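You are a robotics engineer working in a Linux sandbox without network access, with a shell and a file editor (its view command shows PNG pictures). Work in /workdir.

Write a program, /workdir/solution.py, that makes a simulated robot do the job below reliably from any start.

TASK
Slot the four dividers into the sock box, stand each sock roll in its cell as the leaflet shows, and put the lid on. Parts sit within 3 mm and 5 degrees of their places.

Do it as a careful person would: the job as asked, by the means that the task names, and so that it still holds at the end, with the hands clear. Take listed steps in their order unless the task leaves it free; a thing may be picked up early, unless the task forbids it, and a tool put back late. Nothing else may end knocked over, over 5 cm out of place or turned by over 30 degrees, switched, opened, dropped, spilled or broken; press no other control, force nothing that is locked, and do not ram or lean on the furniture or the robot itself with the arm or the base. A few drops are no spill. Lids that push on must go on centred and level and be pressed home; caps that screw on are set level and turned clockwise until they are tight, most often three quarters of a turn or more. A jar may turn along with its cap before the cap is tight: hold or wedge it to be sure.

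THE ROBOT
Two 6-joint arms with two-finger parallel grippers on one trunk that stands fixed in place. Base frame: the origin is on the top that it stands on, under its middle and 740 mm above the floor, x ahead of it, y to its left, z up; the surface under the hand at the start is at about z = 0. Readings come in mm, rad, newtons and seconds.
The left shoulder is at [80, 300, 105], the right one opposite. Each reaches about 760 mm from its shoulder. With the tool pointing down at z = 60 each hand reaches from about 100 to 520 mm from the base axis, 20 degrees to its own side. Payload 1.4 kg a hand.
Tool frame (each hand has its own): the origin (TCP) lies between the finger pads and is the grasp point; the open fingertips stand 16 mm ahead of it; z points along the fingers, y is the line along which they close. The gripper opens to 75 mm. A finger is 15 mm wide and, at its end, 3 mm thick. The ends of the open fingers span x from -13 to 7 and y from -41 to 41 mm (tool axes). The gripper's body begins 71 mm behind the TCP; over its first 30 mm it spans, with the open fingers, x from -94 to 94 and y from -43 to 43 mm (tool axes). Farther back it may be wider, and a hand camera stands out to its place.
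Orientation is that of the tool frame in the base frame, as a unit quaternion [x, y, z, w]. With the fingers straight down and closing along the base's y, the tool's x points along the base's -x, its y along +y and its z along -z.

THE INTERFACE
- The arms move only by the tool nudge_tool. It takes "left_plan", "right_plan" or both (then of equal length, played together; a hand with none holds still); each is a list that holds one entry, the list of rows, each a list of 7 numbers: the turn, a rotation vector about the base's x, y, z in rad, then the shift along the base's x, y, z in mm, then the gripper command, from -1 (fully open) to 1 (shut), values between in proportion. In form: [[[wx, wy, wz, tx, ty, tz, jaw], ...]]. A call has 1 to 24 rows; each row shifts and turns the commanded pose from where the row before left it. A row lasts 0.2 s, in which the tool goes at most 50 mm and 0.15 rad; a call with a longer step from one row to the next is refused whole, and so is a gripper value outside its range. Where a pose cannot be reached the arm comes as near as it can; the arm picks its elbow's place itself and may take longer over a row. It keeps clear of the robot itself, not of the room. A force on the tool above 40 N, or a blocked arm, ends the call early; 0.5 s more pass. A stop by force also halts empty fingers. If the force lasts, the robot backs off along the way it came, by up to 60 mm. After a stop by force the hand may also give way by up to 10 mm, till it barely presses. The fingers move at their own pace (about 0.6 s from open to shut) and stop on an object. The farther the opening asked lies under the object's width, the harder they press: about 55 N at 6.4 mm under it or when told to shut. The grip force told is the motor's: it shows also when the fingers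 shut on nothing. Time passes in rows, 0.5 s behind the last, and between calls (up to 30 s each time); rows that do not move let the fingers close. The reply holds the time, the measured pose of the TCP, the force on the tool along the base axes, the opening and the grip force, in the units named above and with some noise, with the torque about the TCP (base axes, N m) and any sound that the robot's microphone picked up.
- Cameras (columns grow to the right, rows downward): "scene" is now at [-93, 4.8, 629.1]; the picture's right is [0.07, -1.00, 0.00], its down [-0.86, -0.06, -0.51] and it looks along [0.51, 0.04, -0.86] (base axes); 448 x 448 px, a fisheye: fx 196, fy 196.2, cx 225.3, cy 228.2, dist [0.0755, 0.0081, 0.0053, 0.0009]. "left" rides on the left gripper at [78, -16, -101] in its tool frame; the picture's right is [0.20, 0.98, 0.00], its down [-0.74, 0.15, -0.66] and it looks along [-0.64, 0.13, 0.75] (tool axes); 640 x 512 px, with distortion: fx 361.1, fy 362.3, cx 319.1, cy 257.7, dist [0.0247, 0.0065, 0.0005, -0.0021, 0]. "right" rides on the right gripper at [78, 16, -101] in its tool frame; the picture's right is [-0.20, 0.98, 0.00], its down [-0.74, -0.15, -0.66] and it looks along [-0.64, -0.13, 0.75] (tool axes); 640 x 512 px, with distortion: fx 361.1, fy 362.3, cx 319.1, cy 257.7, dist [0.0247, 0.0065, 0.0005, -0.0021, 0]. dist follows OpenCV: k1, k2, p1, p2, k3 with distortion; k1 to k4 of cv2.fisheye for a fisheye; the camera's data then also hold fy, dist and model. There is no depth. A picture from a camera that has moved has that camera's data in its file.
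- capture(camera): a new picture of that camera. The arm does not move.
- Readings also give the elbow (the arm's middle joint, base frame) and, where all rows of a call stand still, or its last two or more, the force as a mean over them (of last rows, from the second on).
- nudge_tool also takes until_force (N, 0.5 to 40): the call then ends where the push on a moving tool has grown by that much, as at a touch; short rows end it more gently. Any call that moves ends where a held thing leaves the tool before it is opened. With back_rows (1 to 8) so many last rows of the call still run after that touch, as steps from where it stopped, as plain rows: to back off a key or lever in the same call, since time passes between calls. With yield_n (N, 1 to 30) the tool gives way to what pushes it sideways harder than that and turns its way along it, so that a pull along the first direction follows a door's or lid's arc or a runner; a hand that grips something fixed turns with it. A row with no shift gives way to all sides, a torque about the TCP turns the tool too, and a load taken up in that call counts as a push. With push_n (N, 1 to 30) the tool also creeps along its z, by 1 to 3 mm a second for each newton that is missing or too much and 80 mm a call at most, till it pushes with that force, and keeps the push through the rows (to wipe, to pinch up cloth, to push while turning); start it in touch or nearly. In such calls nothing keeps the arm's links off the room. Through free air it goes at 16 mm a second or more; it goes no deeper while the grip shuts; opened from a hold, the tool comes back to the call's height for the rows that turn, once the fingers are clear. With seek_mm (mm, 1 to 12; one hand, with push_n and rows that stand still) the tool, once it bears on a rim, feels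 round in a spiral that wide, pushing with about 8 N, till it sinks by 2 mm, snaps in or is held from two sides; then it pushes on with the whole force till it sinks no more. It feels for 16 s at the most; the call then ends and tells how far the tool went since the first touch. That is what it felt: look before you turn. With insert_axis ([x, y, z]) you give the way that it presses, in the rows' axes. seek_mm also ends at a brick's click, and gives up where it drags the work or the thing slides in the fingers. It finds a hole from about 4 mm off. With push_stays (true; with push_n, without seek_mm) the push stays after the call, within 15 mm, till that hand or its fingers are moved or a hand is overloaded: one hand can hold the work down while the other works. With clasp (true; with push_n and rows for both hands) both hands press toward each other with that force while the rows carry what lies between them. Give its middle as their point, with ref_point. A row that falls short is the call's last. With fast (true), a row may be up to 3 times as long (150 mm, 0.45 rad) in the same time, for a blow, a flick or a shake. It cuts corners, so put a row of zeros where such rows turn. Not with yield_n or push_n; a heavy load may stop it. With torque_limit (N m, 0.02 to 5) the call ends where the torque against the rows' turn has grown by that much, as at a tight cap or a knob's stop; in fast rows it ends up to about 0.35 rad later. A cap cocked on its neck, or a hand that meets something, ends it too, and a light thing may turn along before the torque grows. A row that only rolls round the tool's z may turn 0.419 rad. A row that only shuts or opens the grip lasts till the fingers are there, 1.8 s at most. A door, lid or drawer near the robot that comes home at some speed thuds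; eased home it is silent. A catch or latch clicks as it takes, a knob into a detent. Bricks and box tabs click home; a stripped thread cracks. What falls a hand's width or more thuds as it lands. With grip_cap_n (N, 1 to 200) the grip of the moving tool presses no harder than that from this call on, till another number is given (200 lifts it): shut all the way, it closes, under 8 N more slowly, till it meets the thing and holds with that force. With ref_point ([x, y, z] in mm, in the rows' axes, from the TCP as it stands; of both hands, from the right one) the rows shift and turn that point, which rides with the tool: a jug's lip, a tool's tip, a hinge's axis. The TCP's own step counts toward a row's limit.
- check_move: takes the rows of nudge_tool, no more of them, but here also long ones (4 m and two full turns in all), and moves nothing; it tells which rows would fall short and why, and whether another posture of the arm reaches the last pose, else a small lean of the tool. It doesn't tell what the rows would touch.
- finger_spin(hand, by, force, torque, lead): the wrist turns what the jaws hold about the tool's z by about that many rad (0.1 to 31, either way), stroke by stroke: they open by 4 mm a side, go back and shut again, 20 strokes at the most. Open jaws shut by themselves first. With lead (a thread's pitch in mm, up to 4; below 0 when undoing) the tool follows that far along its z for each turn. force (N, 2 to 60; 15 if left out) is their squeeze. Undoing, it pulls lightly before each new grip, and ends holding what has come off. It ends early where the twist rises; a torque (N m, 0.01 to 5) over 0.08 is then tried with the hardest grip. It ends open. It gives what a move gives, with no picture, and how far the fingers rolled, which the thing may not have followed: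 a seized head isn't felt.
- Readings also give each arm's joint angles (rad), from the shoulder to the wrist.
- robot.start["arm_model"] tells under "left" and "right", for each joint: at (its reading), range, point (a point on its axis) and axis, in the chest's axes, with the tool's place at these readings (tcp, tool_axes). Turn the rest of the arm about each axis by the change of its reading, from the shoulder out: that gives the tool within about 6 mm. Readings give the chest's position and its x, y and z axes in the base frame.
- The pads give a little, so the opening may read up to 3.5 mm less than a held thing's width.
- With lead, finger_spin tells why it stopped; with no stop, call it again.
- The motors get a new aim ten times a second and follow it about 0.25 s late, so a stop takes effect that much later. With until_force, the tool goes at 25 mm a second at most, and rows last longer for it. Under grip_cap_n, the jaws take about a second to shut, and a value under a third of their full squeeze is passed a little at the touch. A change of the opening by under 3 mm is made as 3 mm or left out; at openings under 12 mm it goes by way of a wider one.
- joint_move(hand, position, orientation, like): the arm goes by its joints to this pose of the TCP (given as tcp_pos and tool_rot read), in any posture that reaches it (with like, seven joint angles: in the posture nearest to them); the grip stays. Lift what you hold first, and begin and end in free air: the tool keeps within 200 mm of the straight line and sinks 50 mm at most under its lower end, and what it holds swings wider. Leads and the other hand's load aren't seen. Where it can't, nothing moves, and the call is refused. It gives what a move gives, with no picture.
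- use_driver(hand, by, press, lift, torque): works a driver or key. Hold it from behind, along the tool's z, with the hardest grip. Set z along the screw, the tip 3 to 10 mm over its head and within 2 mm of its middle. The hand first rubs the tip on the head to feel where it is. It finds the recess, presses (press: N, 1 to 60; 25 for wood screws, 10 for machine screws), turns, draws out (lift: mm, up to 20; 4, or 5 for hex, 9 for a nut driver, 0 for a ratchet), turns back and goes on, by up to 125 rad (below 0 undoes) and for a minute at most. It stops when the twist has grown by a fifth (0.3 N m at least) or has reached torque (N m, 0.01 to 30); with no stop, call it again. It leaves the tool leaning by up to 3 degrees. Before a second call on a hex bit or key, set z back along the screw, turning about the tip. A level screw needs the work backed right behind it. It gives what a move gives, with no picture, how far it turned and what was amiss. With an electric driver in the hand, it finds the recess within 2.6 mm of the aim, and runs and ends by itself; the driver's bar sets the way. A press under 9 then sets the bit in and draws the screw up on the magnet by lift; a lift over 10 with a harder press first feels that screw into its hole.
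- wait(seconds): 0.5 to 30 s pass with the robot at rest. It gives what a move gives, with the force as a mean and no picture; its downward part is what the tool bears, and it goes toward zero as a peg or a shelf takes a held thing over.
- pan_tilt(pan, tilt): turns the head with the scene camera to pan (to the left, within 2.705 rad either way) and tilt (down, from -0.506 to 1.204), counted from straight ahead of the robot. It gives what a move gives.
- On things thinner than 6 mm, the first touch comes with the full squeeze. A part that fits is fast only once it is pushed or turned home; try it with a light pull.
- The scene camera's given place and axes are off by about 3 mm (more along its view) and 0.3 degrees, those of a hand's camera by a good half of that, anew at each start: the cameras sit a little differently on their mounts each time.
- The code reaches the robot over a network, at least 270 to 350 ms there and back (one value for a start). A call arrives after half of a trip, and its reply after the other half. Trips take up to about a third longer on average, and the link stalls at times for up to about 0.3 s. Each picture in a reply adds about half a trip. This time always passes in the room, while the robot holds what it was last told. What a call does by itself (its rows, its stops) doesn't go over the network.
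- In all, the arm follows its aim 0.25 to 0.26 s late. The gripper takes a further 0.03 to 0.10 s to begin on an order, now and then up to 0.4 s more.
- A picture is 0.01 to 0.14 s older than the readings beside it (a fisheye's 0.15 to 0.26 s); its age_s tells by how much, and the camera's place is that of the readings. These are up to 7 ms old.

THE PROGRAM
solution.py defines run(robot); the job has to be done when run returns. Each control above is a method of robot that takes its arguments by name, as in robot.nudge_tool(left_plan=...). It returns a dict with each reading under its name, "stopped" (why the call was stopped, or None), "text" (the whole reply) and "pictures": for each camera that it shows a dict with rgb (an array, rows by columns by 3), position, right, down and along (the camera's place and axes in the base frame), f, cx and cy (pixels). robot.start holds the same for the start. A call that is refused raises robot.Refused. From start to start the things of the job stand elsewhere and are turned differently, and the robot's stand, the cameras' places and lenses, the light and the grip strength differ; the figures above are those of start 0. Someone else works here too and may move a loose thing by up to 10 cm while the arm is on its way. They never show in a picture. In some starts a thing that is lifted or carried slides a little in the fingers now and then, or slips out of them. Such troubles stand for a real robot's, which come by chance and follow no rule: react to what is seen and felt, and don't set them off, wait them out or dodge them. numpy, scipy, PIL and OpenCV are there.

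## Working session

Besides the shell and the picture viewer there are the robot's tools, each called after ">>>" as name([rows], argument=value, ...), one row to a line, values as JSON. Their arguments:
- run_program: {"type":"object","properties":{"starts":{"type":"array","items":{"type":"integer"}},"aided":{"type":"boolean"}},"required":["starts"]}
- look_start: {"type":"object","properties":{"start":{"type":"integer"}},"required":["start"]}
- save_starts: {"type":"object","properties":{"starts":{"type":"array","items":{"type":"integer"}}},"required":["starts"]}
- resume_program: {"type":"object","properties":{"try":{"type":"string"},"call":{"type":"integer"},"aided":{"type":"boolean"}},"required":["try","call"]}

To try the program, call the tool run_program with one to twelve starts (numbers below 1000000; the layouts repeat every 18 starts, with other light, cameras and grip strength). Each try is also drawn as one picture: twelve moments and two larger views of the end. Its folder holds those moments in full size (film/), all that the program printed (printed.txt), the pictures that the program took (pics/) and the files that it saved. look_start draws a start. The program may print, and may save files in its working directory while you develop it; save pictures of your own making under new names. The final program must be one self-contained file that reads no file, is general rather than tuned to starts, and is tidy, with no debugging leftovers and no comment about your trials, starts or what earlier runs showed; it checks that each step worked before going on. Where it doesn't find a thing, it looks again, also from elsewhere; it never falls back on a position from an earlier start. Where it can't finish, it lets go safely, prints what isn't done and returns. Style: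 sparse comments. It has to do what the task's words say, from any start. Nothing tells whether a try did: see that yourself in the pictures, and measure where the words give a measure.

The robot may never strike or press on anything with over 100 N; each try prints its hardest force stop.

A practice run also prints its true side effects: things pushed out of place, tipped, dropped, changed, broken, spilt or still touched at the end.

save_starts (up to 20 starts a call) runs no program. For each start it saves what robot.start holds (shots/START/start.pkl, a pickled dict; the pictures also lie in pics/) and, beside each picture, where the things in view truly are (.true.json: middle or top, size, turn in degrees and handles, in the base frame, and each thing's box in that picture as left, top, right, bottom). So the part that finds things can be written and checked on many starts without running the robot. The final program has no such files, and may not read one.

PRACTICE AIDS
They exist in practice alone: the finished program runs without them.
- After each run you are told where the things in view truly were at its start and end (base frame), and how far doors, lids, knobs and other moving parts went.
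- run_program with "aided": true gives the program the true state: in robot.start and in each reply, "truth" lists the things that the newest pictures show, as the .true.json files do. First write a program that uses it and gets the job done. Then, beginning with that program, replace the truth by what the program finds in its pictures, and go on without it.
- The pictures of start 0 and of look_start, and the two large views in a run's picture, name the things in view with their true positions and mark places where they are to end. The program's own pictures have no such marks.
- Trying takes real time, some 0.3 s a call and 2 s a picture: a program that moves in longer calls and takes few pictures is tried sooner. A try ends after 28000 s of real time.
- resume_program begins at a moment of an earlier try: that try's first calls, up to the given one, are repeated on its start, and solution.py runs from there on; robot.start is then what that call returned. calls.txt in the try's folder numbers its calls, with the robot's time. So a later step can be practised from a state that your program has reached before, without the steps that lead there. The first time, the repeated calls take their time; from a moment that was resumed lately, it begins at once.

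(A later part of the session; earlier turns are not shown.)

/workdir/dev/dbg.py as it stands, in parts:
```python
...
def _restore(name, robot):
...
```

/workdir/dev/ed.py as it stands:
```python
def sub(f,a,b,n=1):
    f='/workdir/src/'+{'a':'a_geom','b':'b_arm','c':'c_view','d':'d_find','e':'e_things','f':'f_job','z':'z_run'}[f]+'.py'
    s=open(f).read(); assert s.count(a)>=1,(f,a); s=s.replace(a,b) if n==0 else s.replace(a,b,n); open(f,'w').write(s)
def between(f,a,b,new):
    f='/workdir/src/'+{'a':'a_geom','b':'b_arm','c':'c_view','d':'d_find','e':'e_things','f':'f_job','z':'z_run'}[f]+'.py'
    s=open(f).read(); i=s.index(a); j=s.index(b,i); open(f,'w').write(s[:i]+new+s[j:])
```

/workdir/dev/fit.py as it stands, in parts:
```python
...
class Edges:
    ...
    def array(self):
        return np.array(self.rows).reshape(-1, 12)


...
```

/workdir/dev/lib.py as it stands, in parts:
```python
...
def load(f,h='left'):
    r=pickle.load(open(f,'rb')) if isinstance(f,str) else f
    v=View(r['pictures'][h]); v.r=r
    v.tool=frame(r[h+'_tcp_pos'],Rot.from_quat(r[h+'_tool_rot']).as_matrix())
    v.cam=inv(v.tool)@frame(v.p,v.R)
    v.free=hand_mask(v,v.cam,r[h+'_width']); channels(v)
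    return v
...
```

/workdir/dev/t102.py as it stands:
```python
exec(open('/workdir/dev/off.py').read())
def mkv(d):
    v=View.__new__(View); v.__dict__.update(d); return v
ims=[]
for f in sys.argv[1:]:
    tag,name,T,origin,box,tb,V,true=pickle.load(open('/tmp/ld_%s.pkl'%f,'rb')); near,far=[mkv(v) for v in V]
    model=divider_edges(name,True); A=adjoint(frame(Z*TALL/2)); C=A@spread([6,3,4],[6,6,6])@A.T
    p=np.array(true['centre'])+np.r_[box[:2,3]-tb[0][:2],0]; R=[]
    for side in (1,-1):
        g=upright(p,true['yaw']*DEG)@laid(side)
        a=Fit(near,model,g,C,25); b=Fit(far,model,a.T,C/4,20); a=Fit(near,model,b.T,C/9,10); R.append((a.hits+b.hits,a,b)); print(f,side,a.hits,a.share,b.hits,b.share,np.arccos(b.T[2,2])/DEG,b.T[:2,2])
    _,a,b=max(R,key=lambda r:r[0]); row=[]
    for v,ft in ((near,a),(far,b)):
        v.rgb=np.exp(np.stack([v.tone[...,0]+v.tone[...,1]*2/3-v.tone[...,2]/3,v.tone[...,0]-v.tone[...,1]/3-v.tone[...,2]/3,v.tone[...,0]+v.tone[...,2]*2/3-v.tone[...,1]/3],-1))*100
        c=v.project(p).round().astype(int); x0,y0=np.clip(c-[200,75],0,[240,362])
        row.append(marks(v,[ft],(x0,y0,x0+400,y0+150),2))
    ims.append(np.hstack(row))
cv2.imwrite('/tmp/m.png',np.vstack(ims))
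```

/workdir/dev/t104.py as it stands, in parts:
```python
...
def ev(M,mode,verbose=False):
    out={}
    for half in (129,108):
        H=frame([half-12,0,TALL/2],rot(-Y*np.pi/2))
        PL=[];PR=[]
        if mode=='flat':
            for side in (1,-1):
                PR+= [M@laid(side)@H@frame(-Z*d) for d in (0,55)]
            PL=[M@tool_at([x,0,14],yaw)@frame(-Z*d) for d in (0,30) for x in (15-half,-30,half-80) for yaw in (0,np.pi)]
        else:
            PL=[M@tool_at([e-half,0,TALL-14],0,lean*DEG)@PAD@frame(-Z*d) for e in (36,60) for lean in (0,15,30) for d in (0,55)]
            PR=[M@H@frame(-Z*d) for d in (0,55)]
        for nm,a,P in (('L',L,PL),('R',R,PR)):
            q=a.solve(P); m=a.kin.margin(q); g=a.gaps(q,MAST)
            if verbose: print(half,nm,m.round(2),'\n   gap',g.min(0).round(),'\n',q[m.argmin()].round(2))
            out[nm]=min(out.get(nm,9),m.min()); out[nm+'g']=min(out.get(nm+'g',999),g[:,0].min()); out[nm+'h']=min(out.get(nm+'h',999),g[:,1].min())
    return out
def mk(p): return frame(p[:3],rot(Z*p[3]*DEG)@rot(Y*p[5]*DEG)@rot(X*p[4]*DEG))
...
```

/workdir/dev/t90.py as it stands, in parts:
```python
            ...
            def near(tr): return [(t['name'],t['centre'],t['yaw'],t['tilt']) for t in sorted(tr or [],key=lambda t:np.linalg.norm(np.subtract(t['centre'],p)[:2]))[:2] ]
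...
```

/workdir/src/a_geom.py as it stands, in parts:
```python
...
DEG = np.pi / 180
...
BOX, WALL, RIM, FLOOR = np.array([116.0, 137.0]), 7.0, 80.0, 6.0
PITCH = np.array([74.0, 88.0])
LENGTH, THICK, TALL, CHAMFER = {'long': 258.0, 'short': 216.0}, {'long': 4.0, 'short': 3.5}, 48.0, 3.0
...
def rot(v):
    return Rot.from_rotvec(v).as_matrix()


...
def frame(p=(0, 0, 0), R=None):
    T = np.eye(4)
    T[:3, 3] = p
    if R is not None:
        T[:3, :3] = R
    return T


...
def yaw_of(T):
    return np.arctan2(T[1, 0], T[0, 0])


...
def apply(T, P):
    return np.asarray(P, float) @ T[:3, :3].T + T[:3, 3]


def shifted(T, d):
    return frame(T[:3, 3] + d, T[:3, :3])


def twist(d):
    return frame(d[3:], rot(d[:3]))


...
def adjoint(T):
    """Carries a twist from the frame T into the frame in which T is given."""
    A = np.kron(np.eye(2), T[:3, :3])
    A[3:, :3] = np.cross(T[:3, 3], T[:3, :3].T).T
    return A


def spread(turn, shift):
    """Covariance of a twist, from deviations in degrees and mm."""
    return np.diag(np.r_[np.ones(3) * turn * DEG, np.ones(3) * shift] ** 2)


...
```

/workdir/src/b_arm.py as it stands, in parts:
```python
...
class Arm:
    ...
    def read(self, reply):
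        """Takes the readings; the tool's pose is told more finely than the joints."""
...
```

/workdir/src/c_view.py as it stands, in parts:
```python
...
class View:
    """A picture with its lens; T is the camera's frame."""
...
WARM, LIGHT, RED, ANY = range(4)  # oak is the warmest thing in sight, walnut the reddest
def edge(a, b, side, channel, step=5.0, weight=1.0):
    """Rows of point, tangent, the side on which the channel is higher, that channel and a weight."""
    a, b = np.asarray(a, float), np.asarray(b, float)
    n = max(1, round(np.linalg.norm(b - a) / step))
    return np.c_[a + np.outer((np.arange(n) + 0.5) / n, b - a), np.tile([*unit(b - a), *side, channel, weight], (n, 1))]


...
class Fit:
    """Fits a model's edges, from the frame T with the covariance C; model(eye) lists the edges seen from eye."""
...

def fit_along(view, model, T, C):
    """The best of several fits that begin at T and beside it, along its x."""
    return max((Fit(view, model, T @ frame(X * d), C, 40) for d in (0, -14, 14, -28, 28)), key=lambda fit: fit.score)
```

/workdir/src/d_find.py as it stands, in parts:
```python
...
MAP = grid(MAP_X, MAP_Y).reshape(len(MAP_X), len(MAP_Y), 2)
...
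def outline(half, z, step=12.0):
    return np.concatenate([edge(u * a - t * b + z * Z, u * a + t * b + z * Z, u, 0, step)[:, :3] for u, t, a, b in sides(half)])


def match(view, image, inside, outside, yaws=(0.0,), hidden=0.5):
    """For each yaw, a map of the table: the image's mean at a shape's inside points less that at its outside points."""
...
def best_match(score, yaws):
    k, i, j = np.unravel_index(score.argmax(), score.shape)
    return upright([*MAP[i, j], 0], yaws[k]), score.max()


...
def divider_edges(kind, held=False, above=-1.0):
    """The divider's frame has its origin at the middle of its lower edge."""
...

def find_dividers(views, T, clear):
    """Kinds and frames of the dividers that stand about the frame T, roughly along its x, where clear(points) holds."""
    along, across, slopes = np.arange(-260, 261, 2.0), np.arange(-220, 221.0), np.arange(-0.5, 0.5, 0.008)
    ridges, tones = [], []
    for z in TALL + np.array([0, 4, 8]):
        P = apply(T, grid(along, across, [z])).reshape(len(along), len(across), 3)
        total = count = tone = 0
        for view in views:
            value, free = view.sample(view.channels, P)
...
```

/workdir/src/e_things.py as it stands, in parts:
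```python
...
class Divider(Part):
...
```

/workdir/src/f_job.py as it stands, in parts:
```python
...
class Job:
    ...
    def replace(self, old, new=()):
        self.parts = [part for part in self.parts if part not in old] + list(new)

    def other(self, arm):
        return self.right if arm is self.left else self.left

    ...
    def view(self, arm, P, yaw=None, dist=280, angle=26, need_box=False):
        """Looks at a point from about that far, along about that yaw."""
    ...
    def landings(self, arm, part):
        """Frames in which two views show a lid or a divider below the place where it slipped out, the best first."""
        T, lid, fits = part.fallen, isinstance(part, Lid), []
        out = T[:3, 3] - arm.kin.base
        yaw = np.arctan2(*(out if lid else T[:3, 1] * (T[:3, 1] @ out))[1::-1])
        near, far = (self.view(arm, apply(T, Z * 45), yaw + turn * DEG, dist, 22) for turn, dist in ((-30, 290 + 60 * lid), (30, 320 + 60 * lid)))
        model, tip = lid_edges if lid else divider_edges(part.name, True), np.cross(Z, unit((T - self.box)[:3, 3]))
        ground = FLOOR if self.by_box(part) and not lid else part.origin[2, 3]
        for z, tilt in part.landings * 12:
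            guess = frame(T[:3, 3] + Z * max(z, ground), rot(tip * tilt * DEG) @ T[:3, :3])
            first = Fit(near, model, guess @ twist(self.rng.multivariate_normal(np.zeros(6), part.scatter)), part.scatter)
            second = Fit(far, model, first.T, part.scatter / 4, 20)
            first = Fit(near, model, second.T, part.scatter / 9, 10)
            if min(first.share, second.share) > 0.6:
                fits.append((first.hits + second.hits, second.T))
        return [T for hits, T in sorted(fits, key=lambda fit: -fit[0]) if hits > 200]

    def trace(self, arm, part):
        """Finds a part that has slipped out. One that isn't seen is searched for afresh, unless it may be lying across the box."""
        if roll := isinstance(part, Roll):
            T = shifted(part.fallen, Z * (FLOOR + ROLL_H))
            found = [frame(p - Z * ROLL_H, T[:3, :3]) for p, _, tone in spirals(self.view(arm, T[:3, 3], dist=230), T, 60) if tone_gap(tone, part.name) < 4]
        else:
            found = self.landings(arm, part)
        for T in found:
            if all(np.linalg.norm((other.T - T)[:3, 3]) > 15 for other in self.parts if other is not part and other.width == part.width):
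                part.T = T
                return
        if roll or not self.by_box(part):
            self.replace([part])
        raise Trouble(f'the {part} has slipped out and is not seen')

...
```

```bash
cd /workdir; cat > dev/t105.py <<'EOF'
__name__='x'
exec(open('/workdir/dev/t104.py').read())
for p in ([360,160,155,-110,15,-5],[360,160,160,-110,15,0],[350,150,160,-110,15,0]): print(p,{k:round(float(v),2) for k,v in ev(mk(np.array(p,float)),'flat').items()})
for p in ([420,80,160,-105,20,-20],[380,100,160,-105,20,-20],[360,120,160,-110,15,-20],[360,160,165,-110,15,-20],[360,160,160,-110,15,-15],[380,100,160,-100,20,-20],[360,100,160,-100,20,-20],[360,100,160,-100,15,-20]): print(p,{k:round(float(v),2) for k,v in ev(mk(np.array(p,float)),'up').items()})
import os
for d in sorted(glob.glob('runs/04[34]*')+glob.glob('runs/042*')):
    cp=sorted(glob.glob(d+'/cp_*.pkl'))
    if cp:
        j=pickle.load(open(cp[0],'rb'))['job']; print(d,j['box'][:2,3].round(),round(yaw_of(j['box'])/DEG),apply(j['sheet'],[[0,210,0],[0,-210,0]])[:,:2].round().tolist(),j['rack'][:2])
EOF
python3 dev/t105.py
```

```text
[360, 160, 155, -110, 15, -5] {'L': 0.2, 'Lg': 60.0, 'Lh': 103.38, 'R': 0.19, 'Rg': 60.0, 'Rh': 92.84}
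[360, 160, 160, -110, 15, 0] {'L': 0.17, 'Lg': 60.0, 'Lh': 135.39, 'R': 0.17, 'Rg': 60.0, 'Rh': 83.83}
[350, 150, 160, -110, 15, 0] {'L': 0.17, 'Lg': 60.0, 'Lh': 135.39, 'R': 0.11, 'Rg': 60.0, 'Rh': 83.83}
[420, 80, 160, -105, 20, -20] {'L': 0.07, 'Lg': 60.0, 'Lh': 94.69, 'R': -0.33, 'Rg': 60.0, 'Rh': 141.69}
[380, 100, 160, -105, 20, -20] {'L': -0.03, 'Lg': 60.0, 'Lh': 94.69, 'R': -0.41, 'Rg': 60.0, 'Rh': 141.69}
[360, 120, 160, -110, 15, -20] {'L': -0.31, 'Lg': 60.0, 'Lh': 94.16, 'R': -0.62, 'Rg': 60.0, 'Rh': 143.19}
[360, 160, 165, -110, 15, -20] {'L': -0.47, 'Lg': 60.0, 'Lh': 99.16, 'R': -0.66, 'Rg': 60.0, 'Rh': 148.19}
[360, 160, 160, -110, 15, -15] {'L': -0.41, 'Lg': 60.0, 'Lh': 104.2, 'R': -0.7, 'Rg': 60.0, 'Rh': 126.94}
[380, 100, 160, -100, 20, -20] {'L': 0.11, 'Lg': 60.0, 'Lh': 94.69, 'R': -0.32, 'Rg': 60.0, 'Rh': 141.69}
[360, 100, 160, -100, 20, -20] {'L': 0.09, 'Lg': 60.0, 'Lh': 94.69, 'R': -0.34, 'Rg': 60.0, 'Rh': 141.69}
[360, 100, 160, -100, 15, -20] {'L': -0.02, 'Lg': 60.0, 'Lh': 94.16, 'R': -0.43, 'Rg': 60.0, 'Rh': 143.19}
runs/042_start125 [327. 286.] 0 [[585.0, 413.0], [571.0, -7.0]] [256. 584.]
runs/042_start126 [332. 281.] 0 [[595.0, 415.0], [578.0, -5.0]] [280. 580.]
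runs/042_start127 [324.  81.] 0 [[583.0, 235.0], [582.0, -185.0]] [272. 388.]
runs/042_start128 [327. 279.] 0 [[576.0, 445.0], [576.0, 25.0]] [260. 604.]
runs/042_start129 [326. 183.] 0 [[566.0, 310.0], [574.0, -110.0]] [268. 480.]
runs/042_start130 [327. 286.] 0 [[555.0, 425.0], [573.0, 6.0]] [304. 588.]
runs/043_start131 [321. 188.] 1 [[573.0, 340.0], [575.0, -80.0]] [292. 484.]
runs/043_start132 [328. 289.] 0 [[552.0, 405.0], [562.0, -15.0]] [324. 568.]
runs/043_start133 [327. 288.] 0 [[584.0, 434.0], [585.0, 14.0]] [272. 600.]
runs/043_start134 [327. 182.] 1 [[589.0, 342.0], [586.0, -78.0]] [300. 476.]
runs/043_start135 [325. 278.] 0 [[575.0, 362.0], [592.0, -58.0]] [320. 556.]
runs/043_start136 [331. 286.] 0 [[584.0, 440.0], [597.0, 21.0]] [292. 572.]
runs/044_start137 [328. 228.] 0 [[568.0, 351.0], [569.0, -69.0]] [284. 520.]
runs/044_start138 [323. 183.] 0 [[578.0, 333.0], [580.0, -87.0]] [200. 476.]
runs/044_start139 [331. 282.] 0 [[579.0, 409.0], [571.0, -11.0]] [304. 580.]
runs/044_start140 [321. 227.] 0 [[560.0, 362.0], [576.0, -58.0]] [256. 524.]
runs/044_start141 [327.  82.] 0 [[586.0, 234.0], [586.0, -186.0]] [260. 388.]
runs/044_start142 [361. 182.] -45 [[577.0, 35.0], [287.0, -269.0]] [540. 444.]
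runs/044_start143 [327. 280.] 0 [[583.0, 408.0], [566.0, -12.0]] [256. 568.]
runs/044_start144 [326. 282.] 0 [[587.0, 419.0], [572.0, -1.0]] [304. 564.]
runs/044_start145 [333.  86.] 1 [[594.0, 239.0], [595.0, -181.0]] [276. 392.]
runs/044_start146 [323. 279.] 0 [[568.0, 445.0], [565.0, 25.0]] [260. 604.]
runs/044_start149 [328. 187.] 0 [[587.0, 334.0], [584.0, -86.0]] [308. 492.]
runs/044_start167 [329. 183.] 0 [[586.0, 330.0], [584.0, -90.0]] [308. 484.]
```

```bash
cd /workdir; sed -i 's/rot(-Y\*np.pi\/2))/rot(-Y*np.pi\/2)@rot(Z*np.pi))/' dev/t104.py; cat > dev/t105.py <<'EOF'
__name__='x'
exec(open('/workdir/dev/t104.py').read())
from scipy.optimize import differential_evolution as de
def s1(o): return min(o['L'],o['R'],(min(o['Lg'],o['Rg'])-15)/50,(min(o['Rh'],o['Lh'])-82)/50)
def both(p):
    a,b=ev(mk(p),'flat'),ev(mk(p)@frame(-Z*24),'up'); return min(s1(a),s1(b)),a,b
def up(p):
    b=ev(mk(p)@frame(-Z*24),'up'); return s1(b),b
f=both if sys.argv[1]=='0' else up
r=de(lambda p:-f(p)[0],[(250,420),(50,250),(110,260),(-160,-70),(-30,30),(-30,30)],popsize=8,maxiter=40,seed=0,polish=False)
print(r.x.round(),f(r.x))
EOF
python3 dev/t105.py 0 & python3 dev/t105.py 1; wait
```

```text
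[382.  59. 205. -96.  30. -26.] (np.float64(0.5458169909405581), {'L': np.float64(0.5458169909405581), 'Lg': np.float64(60.0), 'Lh': np.float64(110.84007835089533), 'R': np.float64(0.5460122481087277), 'Rg': np.float64(60.0), 'Rh': np.float64(201.2990734444926)})
[ 418.  106.  202. -101.   26.    3.] (np.float64(0.09703408812302827), {'L': np.float64(0.10650372865759872), 'Lg': np.float64(60.0), 'Lh': np.float64(166.2013595682602), 'R': np.float64(0.09703408812302827), 'Rg': np.float64(60.0), 'Rh': np.float64(106.7912476214179)}, {'L': np.float64(0.1113009346674414), 'Lg': np.float64(60.0), 'Lh': np.float64(163.15978294653382), 'R': np.float64(0.42105299944099805), 'Rg': np.float64(60.0), 'Rh': np.float64(88.81591944412335)})
```

```bash
cd /workdir; cat dev/ed.py; cp old/src_044/d_find.py src/d_find.py; cat > /tmp/e1.py <<'EOF'
import sys; sys.path.insert(0,'/workdir/dev')
from ed import *
sub('d','''def find_dividers(views, T, clear):''','''def face_edges(kind):
    """The outline and the notches of a divider, seen from the side."""
    whole, notches = divider_edges(kind, True), np.outer([-1, 1], X * PITCH[int(kind == 'long')] / 2) + Z * (27 if kind == 'long' else 3)

    def model(eye):
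        E, face = whole(eye), Y * np.sign(eye[1]) * THICK[kind] / 2
        return np.concatenate([E[E[:, 9] == ANY]] + [edge(p + X * s, p + X * s + Z * 18, X * s, ANY, 3) for p in notches + face for s in (2.2, -2.2)])
    return model


def laid(side):
    """The frame of a divider that lies on a face, from the frame of its middle."""
    return frame(R=rot(X * side * np.pi / 2)) @ frame(-Z * TALL / 2)


def find_lying(view, kind, near):
    """Likely frames of a divider that lies near a point: on the table, on other dividers or on the box."""
    slope = np.linalg.norm([cv2.Sobel(view.tone, -1, dx, 1 - dx) for dx in (0, 1)], axis=0).sum(-1)
    image = cv2.GaussianBlur(cv2.dilate(np.clip(slope - 0.3, 0, 1), np.ones((5, 5))), (0, 0), 1.5) - 0.5 * view.wood
    half, yaws, found = np.array([LENGTH[kind], TALL]) / 2, np.arange(-90, 90, 3) * DEG, []
    for z in np.array([4, FLOOR + TALL, RIM]) + 2:
        score = match(view, image, outline(half, z, 6), outline(half - 12, z), yaws, 0) - np.linalg.norm(MAP - near[:2], axis=2) / 1500
        found += [(*best_match(score[k:k + 2], yaws[k:]), z) for k in range(0, len(yaws), 2)]
    return [shifted(T, Z * z) @ laid(side) for T, _, z in sorted(found, key=lambda f: -f[1])[:12] for side in (1, -1)]


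def find_dividers(views, T, clear):''')
between('f','''        for z, tilt in part.landings * 12:''','''    def trace(self''','''        guesses = [frame(T[:3, 3] + Z * max(z, ground), rot(tip * tilt * DEG) @ T[:3, :3]) for z, tilt in part.landings * 12]
        guesses = [(model, guess @ twist(self.rng.multivariate_normal(np.zeros(6), part.scatter)), part.scatter) for guess in guesses]
        if not lid:
            A = adjoint(frame(Z * TALL / 2))
            guesses += [(face_edges(part.name), guess, A @ spread([6, 3, 4], 6) @ A.T) for guess in find_lying(near, part.name, T[:3, 3])]
        for model, guess, C in guesses:
            second = Fit(far, model, Fit(near, model, guess, C).T, C / 4, 20)
            first = Fit(near, model, second.T, C / 9, 10)
            if min(first.share, second.share) > 0.6:
                fits.append((first.hits + second.hits, second.T))
        return [T for hits, T in sorted(fits, key=lambda fit: -fit[0]) if hits > 200]

''')
EOF
python3 /tmp/e1.py; cat > dev/t106.py <<'EOF'
exec(open('/workdir/dev/off.py').read())
def mkv(d):
    v=View.__new__(View); v.__dict__.update(d); return v
job,S=_restore('runs/044_start139/dbg/trouble_084.pkl_',None)
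_F=Fit.__init__; FITS=[]
def rec(f,*a,**k): _F(f,*a,**k); FITS.append(f)
Fit.__init__=rec
for f in sorted(glob.glob('/tmp/ld_*'))[int(sys.argv[1])::2]:
    tag,name,T,origin,box,tb,V,true=pickle.load(open(f,'rb')); V=[mkv(v) for v in V]
    if len(sys.argv)>2 and true['tilt']<20: continue
    job.view=lambda *a,**k: V.pop(0); job.box=box
    part=Divider(name,T); part.fallen=T; part.origin=origin; FITS.clear()
    t0=time.process_time(); r=job.landings(job.left,part)
    print(tag,name,'slip',T[:2,3].round(),round(yaw_of(T)/DEG),'true',true['centre'],true['yaw'],true['tilt'],'off',tb and (box[:2,3]-tb[0][:2]).round(),'n',len(r),'cpu %.0f'%(time.process_time()-t0))
    F=[(a.hits+b.hits,round(float(a.share),2),round(float(b.share),2),a.T) for a,b in zip(FITS[1::3],FITS[2::3])]
    seen=[]
    for h,s,s2,B in sorted(F,key=lambda f:-f[0]):
        if any(np.abs(B-o)[:3,3].max()<8 and np.abs(B-o)[:3,:3].max()<.3 for o in seen): continue
        seen.append(B)
        print('     ','*' if r and B is r[0] else ' ',h,s,s2,apply(B,Z*24).round(),'yaw %.0f tilt %.0f pitch %.0f up'%(yaw_of(B)/DEG,np.arccos(min(1,B[2,2]))/DEG,np.arcsin(B[2,0])/DEG),B[:2,2].round(1))
        if len(seen)>=2: break
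EOF
python3 dev/t106.py 0 > /tmp/o0 2>&1 & python3 dev/t106.py 1 > /tmp/o1 2>&1; wait; cat /tmp/o0 /tmp/o1
```

```text
def sub(f,a,b,n=1):
    f='/workdir/src/'+{'a':'a_geom','b':'b_arm','c':'c_view','d':'d_find','e':'e_things','f':'f_job','z':'z_run'}[f]+'.py'
    s=open(f).read(); assert s.count(a)>=1,(f,a); s=s.replace(a,b) if n==0 else s.replace(a,b,n); open(f,'w').write(s)
def between(f,a,b,new):
    f='/workdir/src/'+{'a':'a_geom','b':'b_arm','c':'c_view','d':'d_find','e':'e_things','f':'f_job','z':'z_run'}[f]+'.py'
    s=open(f).read(); i=s.index(a); j=s.index(b,i); open(f,'w').write(s[:i]+new+s[j:])
042_125_57 long slip [364. 286.] 90 true [362.0, 280.0, 30.0] -90.0 0 off [2. 6.] n 12 cpu 18
      * 464 0.9 0.78 [366. 283.  29.] yaw 90 tilt 0 pitch -0 up [-0.  0.]
        315 0.73 0.45 [332. 279.  54.] yaw 90 tilt 1 pitch -1 up [0. 0.]
042_125_178 long slip [291. 287.] 87 true [288.0, 282.0, 30.0] -99.0 0 off [1. 6.] n 24 cpu 18
      * 459 0.87 0.87 [289. 289.  30.] yaw 81 tilt 0 pitch -0 up [-0.  0.]
        438 0.85 0.78 [291. 297.  30.] yaw 82 tilt 1 pitch 1 up [-0. -0.]
042_126_54 long slip [370. 283.] -90 true [362.0, 280.0, 30.0] 90.0 0 off [7. 1.] n 17 cpu 19
      * 491 0.9 0.9 [370. 278.  30.] yaw -91 tilt 0 pitch 0 up [-0.  0.]
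        491 0.87 0.9 [370. 290.  30.] yaw -90 tilt 0 pitch 0 up [-0.  0.]
042_126_279 short slip [359. 176.] -13 true [320.0, 141.0, 2.0] 161.0 90 off [7. 2.] n 0 cpu 18
        262 0.58 0.82 [325. 140.   2.] yaw -19 tilt 87 pitch -0 up [0.3 0.9]
        243 0.56 0.75 [324. 141.   2.] yaw -19 tilt 92 pitch 1 up [-0.3 -0.9]
042_127_152 long slip [286.  80.] -75 true [288.0, 81.0, 30.0] 105.0 0 off [-1.  1.] n 14 cpu 19
      * 456 0.92 0.7 [288.  81.  30.] yaw -74 tilt 0 pitch -0 up [ 0. -0.]
        395 0.73 0.65 [278. 113.  31.] yaw -75 tilt 0 pitch -0 up [-0. -0.]
042_128_55 long slip [364. 280.] -75 true [362.0, 279.0, 30.0] 105.0 0 off [ 2. -1.] n 20 cpu 20
      * 463 0.9 0.9 [364. 276.  30.] yaw -75 tilt 0 pitch -0 up [-0. -0.]
        434 0.85 0.83 [363. 285.  29.] yaw -75 tilt 0 pitch -0 up [-0. -0.]
042_128_250 short slip [326. 235.] -3 true [325.0, 235.0, 53.0] 178.0 2 off [ 2. -1.] n 12 cpu 19
      * 393 0.89 0.87 [326. 235.  54.] yaw -3 tilt 2 pitch 1 up [-0.  0.]
        268 0.54 0.59 [325. 221.  31.] yaw -3 tilt 2 pitch 1 up [-0. -0.]
042_130_44 long slip [355. 624.] 86 true [354.0, 619.0, 24.0] -94.0 0 off [2. 6.] n 20 cpu 18
      * 416 0.78 0.73 [354. 623.  28.] yaw 85 tilt 1 pitch -1 up [-0.  0.]
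        379 0.95 0.8 [490. 659. -22.] yaw -72 tilt 57 pitch 1 up [-0.8 -0.3]
042_130_178 long slip [290. 286.] 90 true [288.0, 281.0, 30.0] -90.0 0 off [2. 6.] n 14 cpu 19
      * 426 0.86 0.64 [290. 288.  30.] yaw 90 tilt 1 pitch -0 up [-0.  0.]
        313 0.7 0.75 [343. 291.  10.] yaw 90 tilt 93 pitch -0 up [ 1. -0.]
043_132_51 long slip [365. 291.] 83 true [361.0, 280.0, 30.0] -103.0 0 off [3. 9.] n 19 cpu 19
      * 516 0.92 0.95 [365. 288.  30.] yaw 77 tilt 0 pitch 0 up [-0. -0.]
        369 0.88 0.95 [466. 287.  67.] yaw -90 tilt 63 pitch -0 up [-0.9 -0. ]
043_134_44 long slip [294.  73.] -99 true [222.0, -26.0, 52.0] 63.0 100 off [2. 2.] n 0 cpu 17
        198 0.31 0.69 [333. 144.  50.] yaw 93 tilt 86 pitch -1 up [-1.  -0.1]
        195 0.34 0.61 [341. 134.  46.] yaw -87 tilt 86 pitch 1 up [-1. -0.]
043_136_47 long slip [368. 287.] -75 true [362.0, 281.0, 30.0] 105.0 0 off [6. 6.] n 17 cpu 18
      * 506 0.95 0.96 [368. 287.  30.] yaw -75 tilt 1 pitch 0 up [-0. -0.]
        347 0.87 0.98 [468. 299.  68.] yaw -91 tilt 117 pitch 1 up [ 0.9 -0. ]
044_143_326 short slip [186. 533.] 44 true [159.0, 540.0, 9.0] -136.0 93 off [2. 0.] n 12 cpu 12
      * 350 0.89 0.91 [160. 542.  10.] yaw 44 tilt 97 pitch 3 up [-0.7  0.7]
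        317 0.81 0.82 [160. 542.  10.] yaw 44 tilt 83 pitch 3 up [ 0.7 -0.7]
042_125_78 long slip [364. 286.] 90 true [362.0, 281.0, 30.0] -90.0 0 off [2. 6.] n 19 cpu 19
      * 440 0.82 0.81 [364. 277.  31.] yaw 89 tilt 1 pitch -1 up [-0.  0.]
        438 0.83 0.79 [364. 289.  31.] yaw 90 tilt 1 pitch -1 up [-0.  0.]
042_125_272 short slip [365. 323.] 4 true [327.0, 254.0, 62.0] 165.0 87 off [1. 6.] n 0 cpu 18
        207 0.56 0.59 [430. 354.  55.] yaw 89 tilt 89 pitch -3 up [ 1. -0.]
        199 0.62 0.61 [331. 392.  85.] yaw -0 tilt 94 pitch 0 up [0. 1.]
042_126_150 long slip [295. 281.] 90 true [289.0, 279.0, 30.0] -90.0 0 off [6. 1.] n 14 cpu 18
      * 371 0.64 0.86 [296. 278.  29.] yaw 90 tilt 0 pitch 0 up [ 0. -0.]
        269 0.66 0.75 [339. 292.  58.] yaw -91 tilt 91 pitch 1 up [ 1. -0.]
042_127_56 long slip [361.  80.] -90 true [362.0, 79.0, 30.0] 90.0 0 off [-1.  1.] n 16 cpu 19
      * 504 0.95 0.88 [361.  79.  30.] yaw -90 tilt 0 pitch 0 up [-0.  0.]
        493 0.91 0.88 [363.  88.  29.] yaw -89 tilt 0 pitch -0 up [ 0. -0.]
042_127_251 short slip [325.  37.] 0 true [325.0, 36.0, 30.0] 180.0 2 off [-1.  1.] n 13 cpu 19
      * 362 0.71 0.84 [323.  37.  31.] yaw 0 tilt 1 pitch 0 up [-0. -0.]
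        221 0.59 0.37 [313.  50.  54.] yaw -0 tilt 0 pitch -0 up [0. 0.]
042_128_156 long slip [289. 278.] 90 true [288.0, 280.0, 30.0] -90.0 0 off [ 2. -1.] n 26 cpu 19
      * 477 0.78 0.94 [290. 276.  30.] yaw 90 tilt 0 pitch 0 up [-0. -0.]
        355 0.67 0.59 [274. 269.  52.] yaw 90 tilt 0 pitch 0 up [-0. -0.]
042_128_337 short slip [327. 324.] 0 true [325.0, 325.0, 30.0] -180.0 0 off [ 2. -1.] n 13 cpu 18
      * 369 0.76 0.79 [327. 325.  30.] yaw -0 tilt 0 pitch 0 up [-0. -0.]
        268 0.54 0.82 [327. 378.   6.] yaw 1 tilt 99 pitch -1 up [ 0. -1.]
042_130_76 long slip [363. 286.] 88 true [361.0, 281.0, 30.0] -98.0 0 off [2. 6.] n 25 cpu 21
      * 392 0.73 0.69 [364. 287.  30.] yaw 82 tilt 1 pitch -1 up [-0.  0.]
        384 0.72 0.74 [346. 301.  53.] yaw 83 tilt 1 pitch 1 up [-0. -0.]
042_130_281 short slip [367. 348.] 6 true [321.0, 270.0, 76.0] 179.0 39 off [7. 5.] n 0 cpu 19
        203 0.48 0.59 [323. 365.  81.] yaw 1 tilt 126 pitch -1 up [ 0.  -0.8]
        199 0.47 0.59 [326. 367.  81.] yaw 2 tilt 54 pitch -1 up [-0.   0.8]
043_133_42 long slip [223.  52.] -127 true [241.0, 1.0, 47.0] 63.0 89 off [2. 8.] n 0 cpu 18
        198 0.64 0.56 [397. 140.  14.] yaw -1 tilt 75 pitch 2 up [-0. -1.]
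        190 0.56 0.58 [402. 138.  19.] yaw -1 tilt 101 pitch 3 up [0. 1.]
043_135_52 long slip [362. 278.] 75 true [361.0, 279.0, 30.0] -105.0 0 off [-0. -2.] n 14 cpu 18
      * 506 0.89 0.94 [360. 275.  30.] yaw 75 tilt 0 pitch -0 up [-0.  0.]
        350 0.99 0.87 [429. 288.  87.] yaw -85 tilt 50 pitch -4 up [-0.8 -0.1]
044_139_92 long slip [318. 608.] 68 true [333.0, 609.0, 6.0] -90.0 80 off [6. 2.] n 6 cpu 19
      * 411 0.93 0.88 [343. 611.   5.] yaw 90 tilt 76 pitch 0 up [-1. -0.]
        411 0.92 0.89 [343. 611.   5.] yaw -90 tilt 76 pitch -0 up [-1. -0.]
```

```bash
cd /workdir; cat > /tmp/e1.py <<'EOF'
import sys; sys.path.insert(0,'/workdir/dev')
from ed import *
sub('c','''def fit_along(view''','''def fit_twice(views, model, T, C, search=50):
    """A fit in each of two views, each begun from the other."""
    second = Fit(views[1], model, Fit(views[0], model, T, C, search).T, C / 4, 20)
    return Fit(views[0], model, second.T, C / 9, 10), second


def fit_along(view''')
between('d','def face_edges(kind):','def find_dividers(views','''def face_edges(kind):
    """The outline of a divider seen from the side, and with more weight its notches."""
    whole, notches = divider_edges(kind, True), np.outer([-1, 1], X * PITCH[int(kind == 'long')] / 2) + Z * (27 if kind == 'long' else 3)

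    def model(eye):
        E, face = whole(eye), Y * np.sign(eye[1]) * THICK[kind] / 2
        return np.concatenate([E[E[:, 9] == ANY]] + [edge(p + X * s, p + X * s + Z * 18, X * s, ANY, 3, 1.5) for p in notches + face for s in (2.2, -2.2)])
    return model


def laid(side):
    """The frame of a divider that lies on a face, from the frame of its middle."""
    return frame(R=rot(X * side * np.pi / 2)) @ frame(-Z * TALL / 2)


def find_lying(views, kind, near):
    """Pairs of fits for a divider that lies near a point: on the table, on other dividers or on the box."""
    slope = np.linalg.norm([cv2.Sobel(views[0].tone, -1, dx, 1 - dx) for dx in (0, 1)], axis=0).sum(-1)
    image = cv2.GaussianBlur(cv2.dilate(np.clip(slope - 0.3, 0, 1), np.ones((5, 5))), (0, 0), 1.5) - 0.5 * views[0].wood
    half, yaws, likely = np.array([LENGTH[kind], TALL]) / 2, np.arange(-90, 90, 3) * DEG, []
    for z in np.array([4, FLOOR + TALL, RIM]) + 2:
        score = match(views[0], image, outline(half, z, 6), outline(half - 12, z), yaws, 0) - np.linalg.norm(MAP - near[:2], axis=2) / 1500
        likely += [(*best_match(score[k:k + 2], yaws[k:]), z) for k in range(0, len(yaws), 2)]
    A = adjoint(frame(Z * TALL / 2))
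    pairs = [fit_twice(views, face_edges(kind), shifted(T, Z * z) @ laid(side), A @ spread([6, 3, 4], 6) @ A.T, 25)
             for T, _, z in sorted(likely, key=lambda f: -f[1])[:12] for side in (1, -1)]
    return [pair for pair in pairs if abs(pair[0].T[2, 1]) > 0.87 and sum(fit.hit[fit.edges[:, 10] == 1.5].sum() for fit in pair if fit.hits) > 26]


''')
between('f','''        guesses = [frame(T[:3, 3]''','''    def trace(self''','''        guesses = [frame(T[:3, 3] + Z * max(z, ground), rot(tip * tilt * DEG) @ T[:3, :3]) for z, tilt in part.landings * 12]
        pairs = [fit_twice(views, model, guess @ twist(self.rng.multivariate_normal(np.zeros(6), part.scatter)), part.scatter) for guess in guesses]
        pairs = [(a, b) for a, b in pairs if min(a.share, b.share) > 0.6] + ([] if lid else find_lying(views, part.name, T[:3, 3]))
        return [b.T for a, b in sorted(pairs, key=lambda pair: -pair[0].hits - pair[1].hits) if a.hits + b.hits > 200]

''')
sub('f','T, lid, fits = part.fallen, isinstance(part, Lid), []','T, lid = part.fallen, isinstance(part, Lid)')
sub('f','near, far = (self.view(arm, apply(T, Z * 45), yaw + turn * DEG, dist, 22) for turn, dist in ((-30, 290 + 60 * lid), (30, 320 + 60 * lid)))','views = [self.view(arm, apply(T, Z * 45), yaw + turn * DEG, dist + 60 * lid, 22) for turn, dist in ((-30, 290), (30, 320))]')
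EOF
python3 /tmp/e1.py; python3 - <<'EOF'
s=open('/workdir/dev/t106.py').read()
s=s.replace("round(float(b.share),2),a.T) for a,b in zip(FITS[1::3],FITS[2::3])]","(round(float(b.share),2),[int(f.hit[f.edges[:,10]==1.5].sum()) for f in (a,b) if f.hits]),a.T) for a,b in zip(FITS[1::3][48:],FITS[2::3][48:]) if abs(a.T[2,1])>.87]")
s=s.replace("len(seen)>=2","len(seen)>=(2 if true['tilt']>20 else 0)").replace("'n',len(r)","'n',len(r),r and (apply(r[0],Z*24).round(),round(r[0][2,2],1))").replace("sorted(F,key=lambda f:-f[0])","sorted(F,key=lambda f:-f[0] if true['tilt']>20 else -sum(f[2][1]))")
open('/workdir/dev/t106.py','w').write(s)
EOF
python3 dev/t106.py 0 > /tmp/o0 2>&1 & python3 dev/t106.py 1 > /tmp/o1 2>&1; wait; cat /tmp/o0 /tmp/o1 | sed 's/np.float64//; s/array//'
```

```text
042_125_57 long slip [364. 286.] 90 true [362.0, 280.0, 30.0] -90.0 0 off [2. 6.] n 12 (([366., 283.,  29.]), (1.0)) cpu 19
        93 0.37 (0.27, [11, 7]) [266. 263.  83.] yaw 79 tilt 96 pitch 3 up [-1.   0.2]
042_125_178 long slip [291. 287.] 87 true [288.0, 282.0, 30.0] -99.0 0 off [1. 6.] n 24 (([289., 289.,  30.]), (1.0)) cpu 18
        156 0.48 (0.44, [9, 4]) [239. 325.  70.] yaw -99 tilt 97 pitch 0 up [-1.   0.1]
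042_126_54 long slip [370. 283.] -90 true [362.0, 280.0, 30.0] 90.0 0 off [7. 1.] n 12 (([370., 278.,  30.]), (1.0)) cpu 19
        229 0.43 (0.79, [5, 5]) [393. 279.  82.] yaw 88 tilt 119 pitch 0 up [-0.9  0. ]
042_126_279 short slip [359. 176.] -13 true [320.0, 141.0, 2.0] 161.0 90 off [7. 2.] n 4 (([325., 141.,   3.]), (0.1)) cpu 18
      * 263 0.6 (0.81, [12, 20]) [325. 141.   3.] yaw -20 tilt 87 pitch -0 up [0.3 0.9]
        248 0.6 (0.74, [6, 7]) [324. 141.   2.] yaw -19 tilt 92 pitch 1 up [-0.3 -0.9]
042_127_152 long slip [286.  80.] -75 true [288.0, 81.0, 30.0] 105.0 0 off [-1.  1.] n 14 (([288.,  81.,  30.]), (1.0)) cpu 18
        209 0.36 (0.65, [1, 16]) [280.  78.  95.] yaw -87 tilt 84 pitch -1 up [1. 0.]
042_128_55 long slip [364. 280.] -75 true [362.0, 279.0, 30.0] 105.0 0 off [ 2. -1.] n 19 (([364., 276.,  30.]), (1.0)) cpu 19
        149 0.42 (0.38, [9, 0]) [287. 269.  79.] yaw -72 tilt 98 pitch -3 up [0.9 0.3]
042_128_250 short slip [326. 235.] -3 true [325.0, 235.0, 53.0] 178.0 2 off [ 2. -1.] n 12 (([326., 235.,  54.]), (1.0)) cpu 18
        103 0.22 (0.38, [11, 15]) [318. 215.  66.] yaw 87 tilt 90 pitch 8 up [-1.   0.1]
042_130_44 long slip [355. 624.] 86 true [354.0, 619.0, 24.0] -94.0 0 off [2. 6.] n 16 (([354., 623.,  28.]), (1.0)) cpu 19
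        190 0.53 (0.47, [12, 7]) [294. 606.  54.] yaw -88 tilt 99 pitch 0 up [1. 0.]
042_130_178 long slip [290. 286.] 90 true [288.0, 281.0, 30.0] -90.0 0 off [2. 6.] n 11 (([290., 288.,  30.]), (1.0)) cpu 18
        137 0.3 (0.46, [17, 14]) [298. 376.  76.] yaw 6 tilt 93 pitch 6 up [ 0.1 -1. ]
043_132_51 long slip [365. 291.] 83 true [361.0, 280.0, 30.0] -103.0 0 off [3. 9.] n 15 (([365., 288.,  30.]), (1.0)) cpu 20
        256 0.39 (0.78, [2, 15]) [348. 295.  44.] yaw 76 tilt 89 pitch 1 up [ 1.  -0.2]
043_134_44 long slip [294.  73.] -99 true [222.0, -26.0, 52.0] 63.0 100 off [2. 2.] n 0 [] cpu 18
        207 0.33 (0.67, [4, 5]) [341. 134.  46.] yaw -87 tilt 86 pitch 1 up [-1.  -0.1]
        198 0.31 (0.64, [5, 4]) [341. 134.  46.] yaw 93 tilt 86 pitch -1 up [-1. -0.]
043_136_47 long slip [368. 287.] -75 true [362.0, 281.0, 30.0] 105.0 0 off [6. 6.] n 12 (([368., 287.,  30.]), (1.0)) cpu 16
        314 0.71 (0.76, [2, 8]) [341. 289.  55.] yaw -75 tilt 97 pitch 0 up [1.  0.3]
044_143_326 short slip [186. 533.] 44 true [159.0, 540.0, 9.0] -136.0 93 off [2. 0.] n 5 (([160., 542.,  10.]), (-0.1)) cpu 11
      * 350 0.89 (0.91, [18, 16]) [160. 542.  10.] yaw 44 tilt 97 pitch 3 up [-0.7  0.7]
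        319 0.82 (0.82, [0, 0]) [160. 542.  10.] yaw 44 tilt 83 pitch 3 up [ 0.7 -0.7]
042_125_78 long slip [364. 286.] 90 true [362.0, 281.0, 30.0] -90.0 0 off [2. 6.] n 12 (([364., 277.,  31.]), (1.0)) cpu 19
        91 0.2 (0.31, [11, 10]) [332. 239.  75.] yaw 4 tilt 93 pitch -4 up [ 0.1 -1. ]
042_125_272 short slip [365. 323.] 4 true [327.0, 254.0, 62.0] 165.0 87 off [1. 6.] n 0 [] cpu 17
        207 0.56 (0.59, [6, 8]) [430. 353.  55.] yaw 89 tilt 89 pitch -3 up [ 1. -0.]
        204 0.58 (0.58, [3, 2]) [429. 351.  57.] yaw 89 tilt 91 pitch -3 up [-1.  0.]
042_126_150 long slip [295. 281.] 90 true [289.0, 279.0, 30.0] -90.0 0 off [6. 1.] n 12 (([296., 278.,  29.]), (1.0)) cpu 19
        218 0.77 (0.53, [8, 8]) [306. 270.  90.] yaw -91 tilt 113 pitch 0 up [-0.9  0. ]
042_127_56 long slip [361.  80.] -90 true [362.0, 79.0, 30.0] 90.0 0 off [-1.  1.] n 12 (([361.,  79.,  30.]), (1.0)) cpu 18
        250 0.67 (0.54, [10, 5]) [286.  77.  86.] yaw -89 tilt 92 pitch -0 up [1. 0.]
042_127_251 short slip [325.  37.] 0 true [325.0, 36.0, 30.0] 180.0 2 off [-1.  1.] n 12 (([323.,  37.,  31.]), (1.0)) cpu 17
        171 0.5 (0.53, [14, 12]) [325.  62.   2.] yaw 0 tilt 91 pitch 1 up [-0.  1.]
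042_128_156 long slip [289. 278.] 90 true [288.0, 280.0, 30.0] -90.0 0 off [ 2. -1.] n 15 (([290., 276.,  30.]), (1.0)) cpu 19
        294 0.67 (0.81, [12, 14]) [339. 278.  52.] yaw -91 tilt 94 pitch 1 up [ 1. -0.]
042_128_337 short slip [327. 324.] 0 true [325.0, 325.0, 30.0] -180.0 0 off [ 2. -1.] n 17 (([327., 325.,  30.]), (1.0)) cpu 18
        215 0.61 (0.83, [8, 21]) [409. 282.  10.] yaw -88 tilt 84 pitch -4 up [-1. -0.]
042_130_76 long slip [363. 286.] 88 true [361.0, 281.0, 30.0] -98.0 0 off [2. 6.] n 21 (([364., 287.,  30.]), (1.0)) cpu 19
        246 0.58 (0.57, [11, 7]) [391. 288.  44.] yaw 81 tilt 114 pitch -1 up [ 0.9 -0.1]
042_130_281 short slip [367. 348.] 6 true [321.0, 270.0, 76.0] 179.0 39 off [7. 5.] n 0 [] cpu 17
        226 0.62 (0.59, [5, 2]) [325. 394.  78.] yaw -2 tilt 88 pitch 1 up [-0. -1.]
        184 0.46 (0.49, [11, 6]) [399. 366.  56.] yaw 86 tilt 89 pitch -2 up [ 1.  -0.1]
043_133_42 long slip [223.  52.] -127 true [241.0, 1.0, 47.0] 63.0 89 off [2. 8.] n 0 [] cpu 20
        187 0.57 (0.54, [3, 2]) [398. 139.  14.] yaw -1 tilt 102 pitch 3 up [0. 1.]
        143 0.15 (0.51, [4, 0]) [306. -29.   7.] yaw 31 tilt 86 pitch 8 up [ 0.5 -0.9]
043_135_52 long slip [362. 278.] 75 true [361.0, 279.0, 30.0] -105.0 0 off [-0. -2.] n 12 (([360., 275.,  30.]), (1.0)) cpu 19
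        274 0.54 (0.75, [3, 9]) [337. 280.  51.] yaw 74 tilt 96 pitch -1 up [ 1.  -0.3]
044_139_92 long slip [318. 608.] 68 true [333.0, 609.0, 6.0] -90.0 80 off [6. 2.] n 4 (([343., 611.,   5.]), (0.2)) cpu 18
      * 414 0.93 (0.9, [24, 24]) [343. 611.   5.] yaw 90 tilt 76 pitch 0 up [-1. -0.]
        412 0.93 (0.89, [24, 21]) [343. 611.   5.] yaw -90 tilt 76 pitch -0 up [-1. -0.]
```

```bash
cd /workdir; sed -i 's/model=divider_edges(name,True)/model=face_edges(name)/' dev/t102.py; python3 dev/t102.py 042_125_272 043_133_042 044_143_326 042_130_281
```

```text
042_125_272 1 92 0.7540983606557377 104 0.8455284552845529 86.91963574834837 [0.25 0.97]
042_125_272 -1 82 0.6666666666666666 96 0.732824427480916 92.82371136630782 [-0.24 -0.97]
043_133_042 1 58 0.27358490566037735 60 0.26548672566371684 95.14062935132853 [ 0.88 -0.46]
043_133_042 -1 210 0.9545454545454546 188 0.9591836734693877 89.20527463839977 [-0.89  0.46]
044_143_326 1 173 0.9057591623036649 176 0.8888888888888888 97.24763913682541 [-0.69  0.71]
044_143_326 -1 155 0.8115183246073299 161 0.8131313131313131 82.80404269732556 [ 0.69 -0.71]
042_130_281 1 64 0.48120300751879697 87 0.4702702702702703 83.62521510912511 [0.13 0.99]
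042_130_281 -1 41 0.37272727272727274 109 0.6264367816091954 102.68793121532332 [-0.02 -0.98]
```

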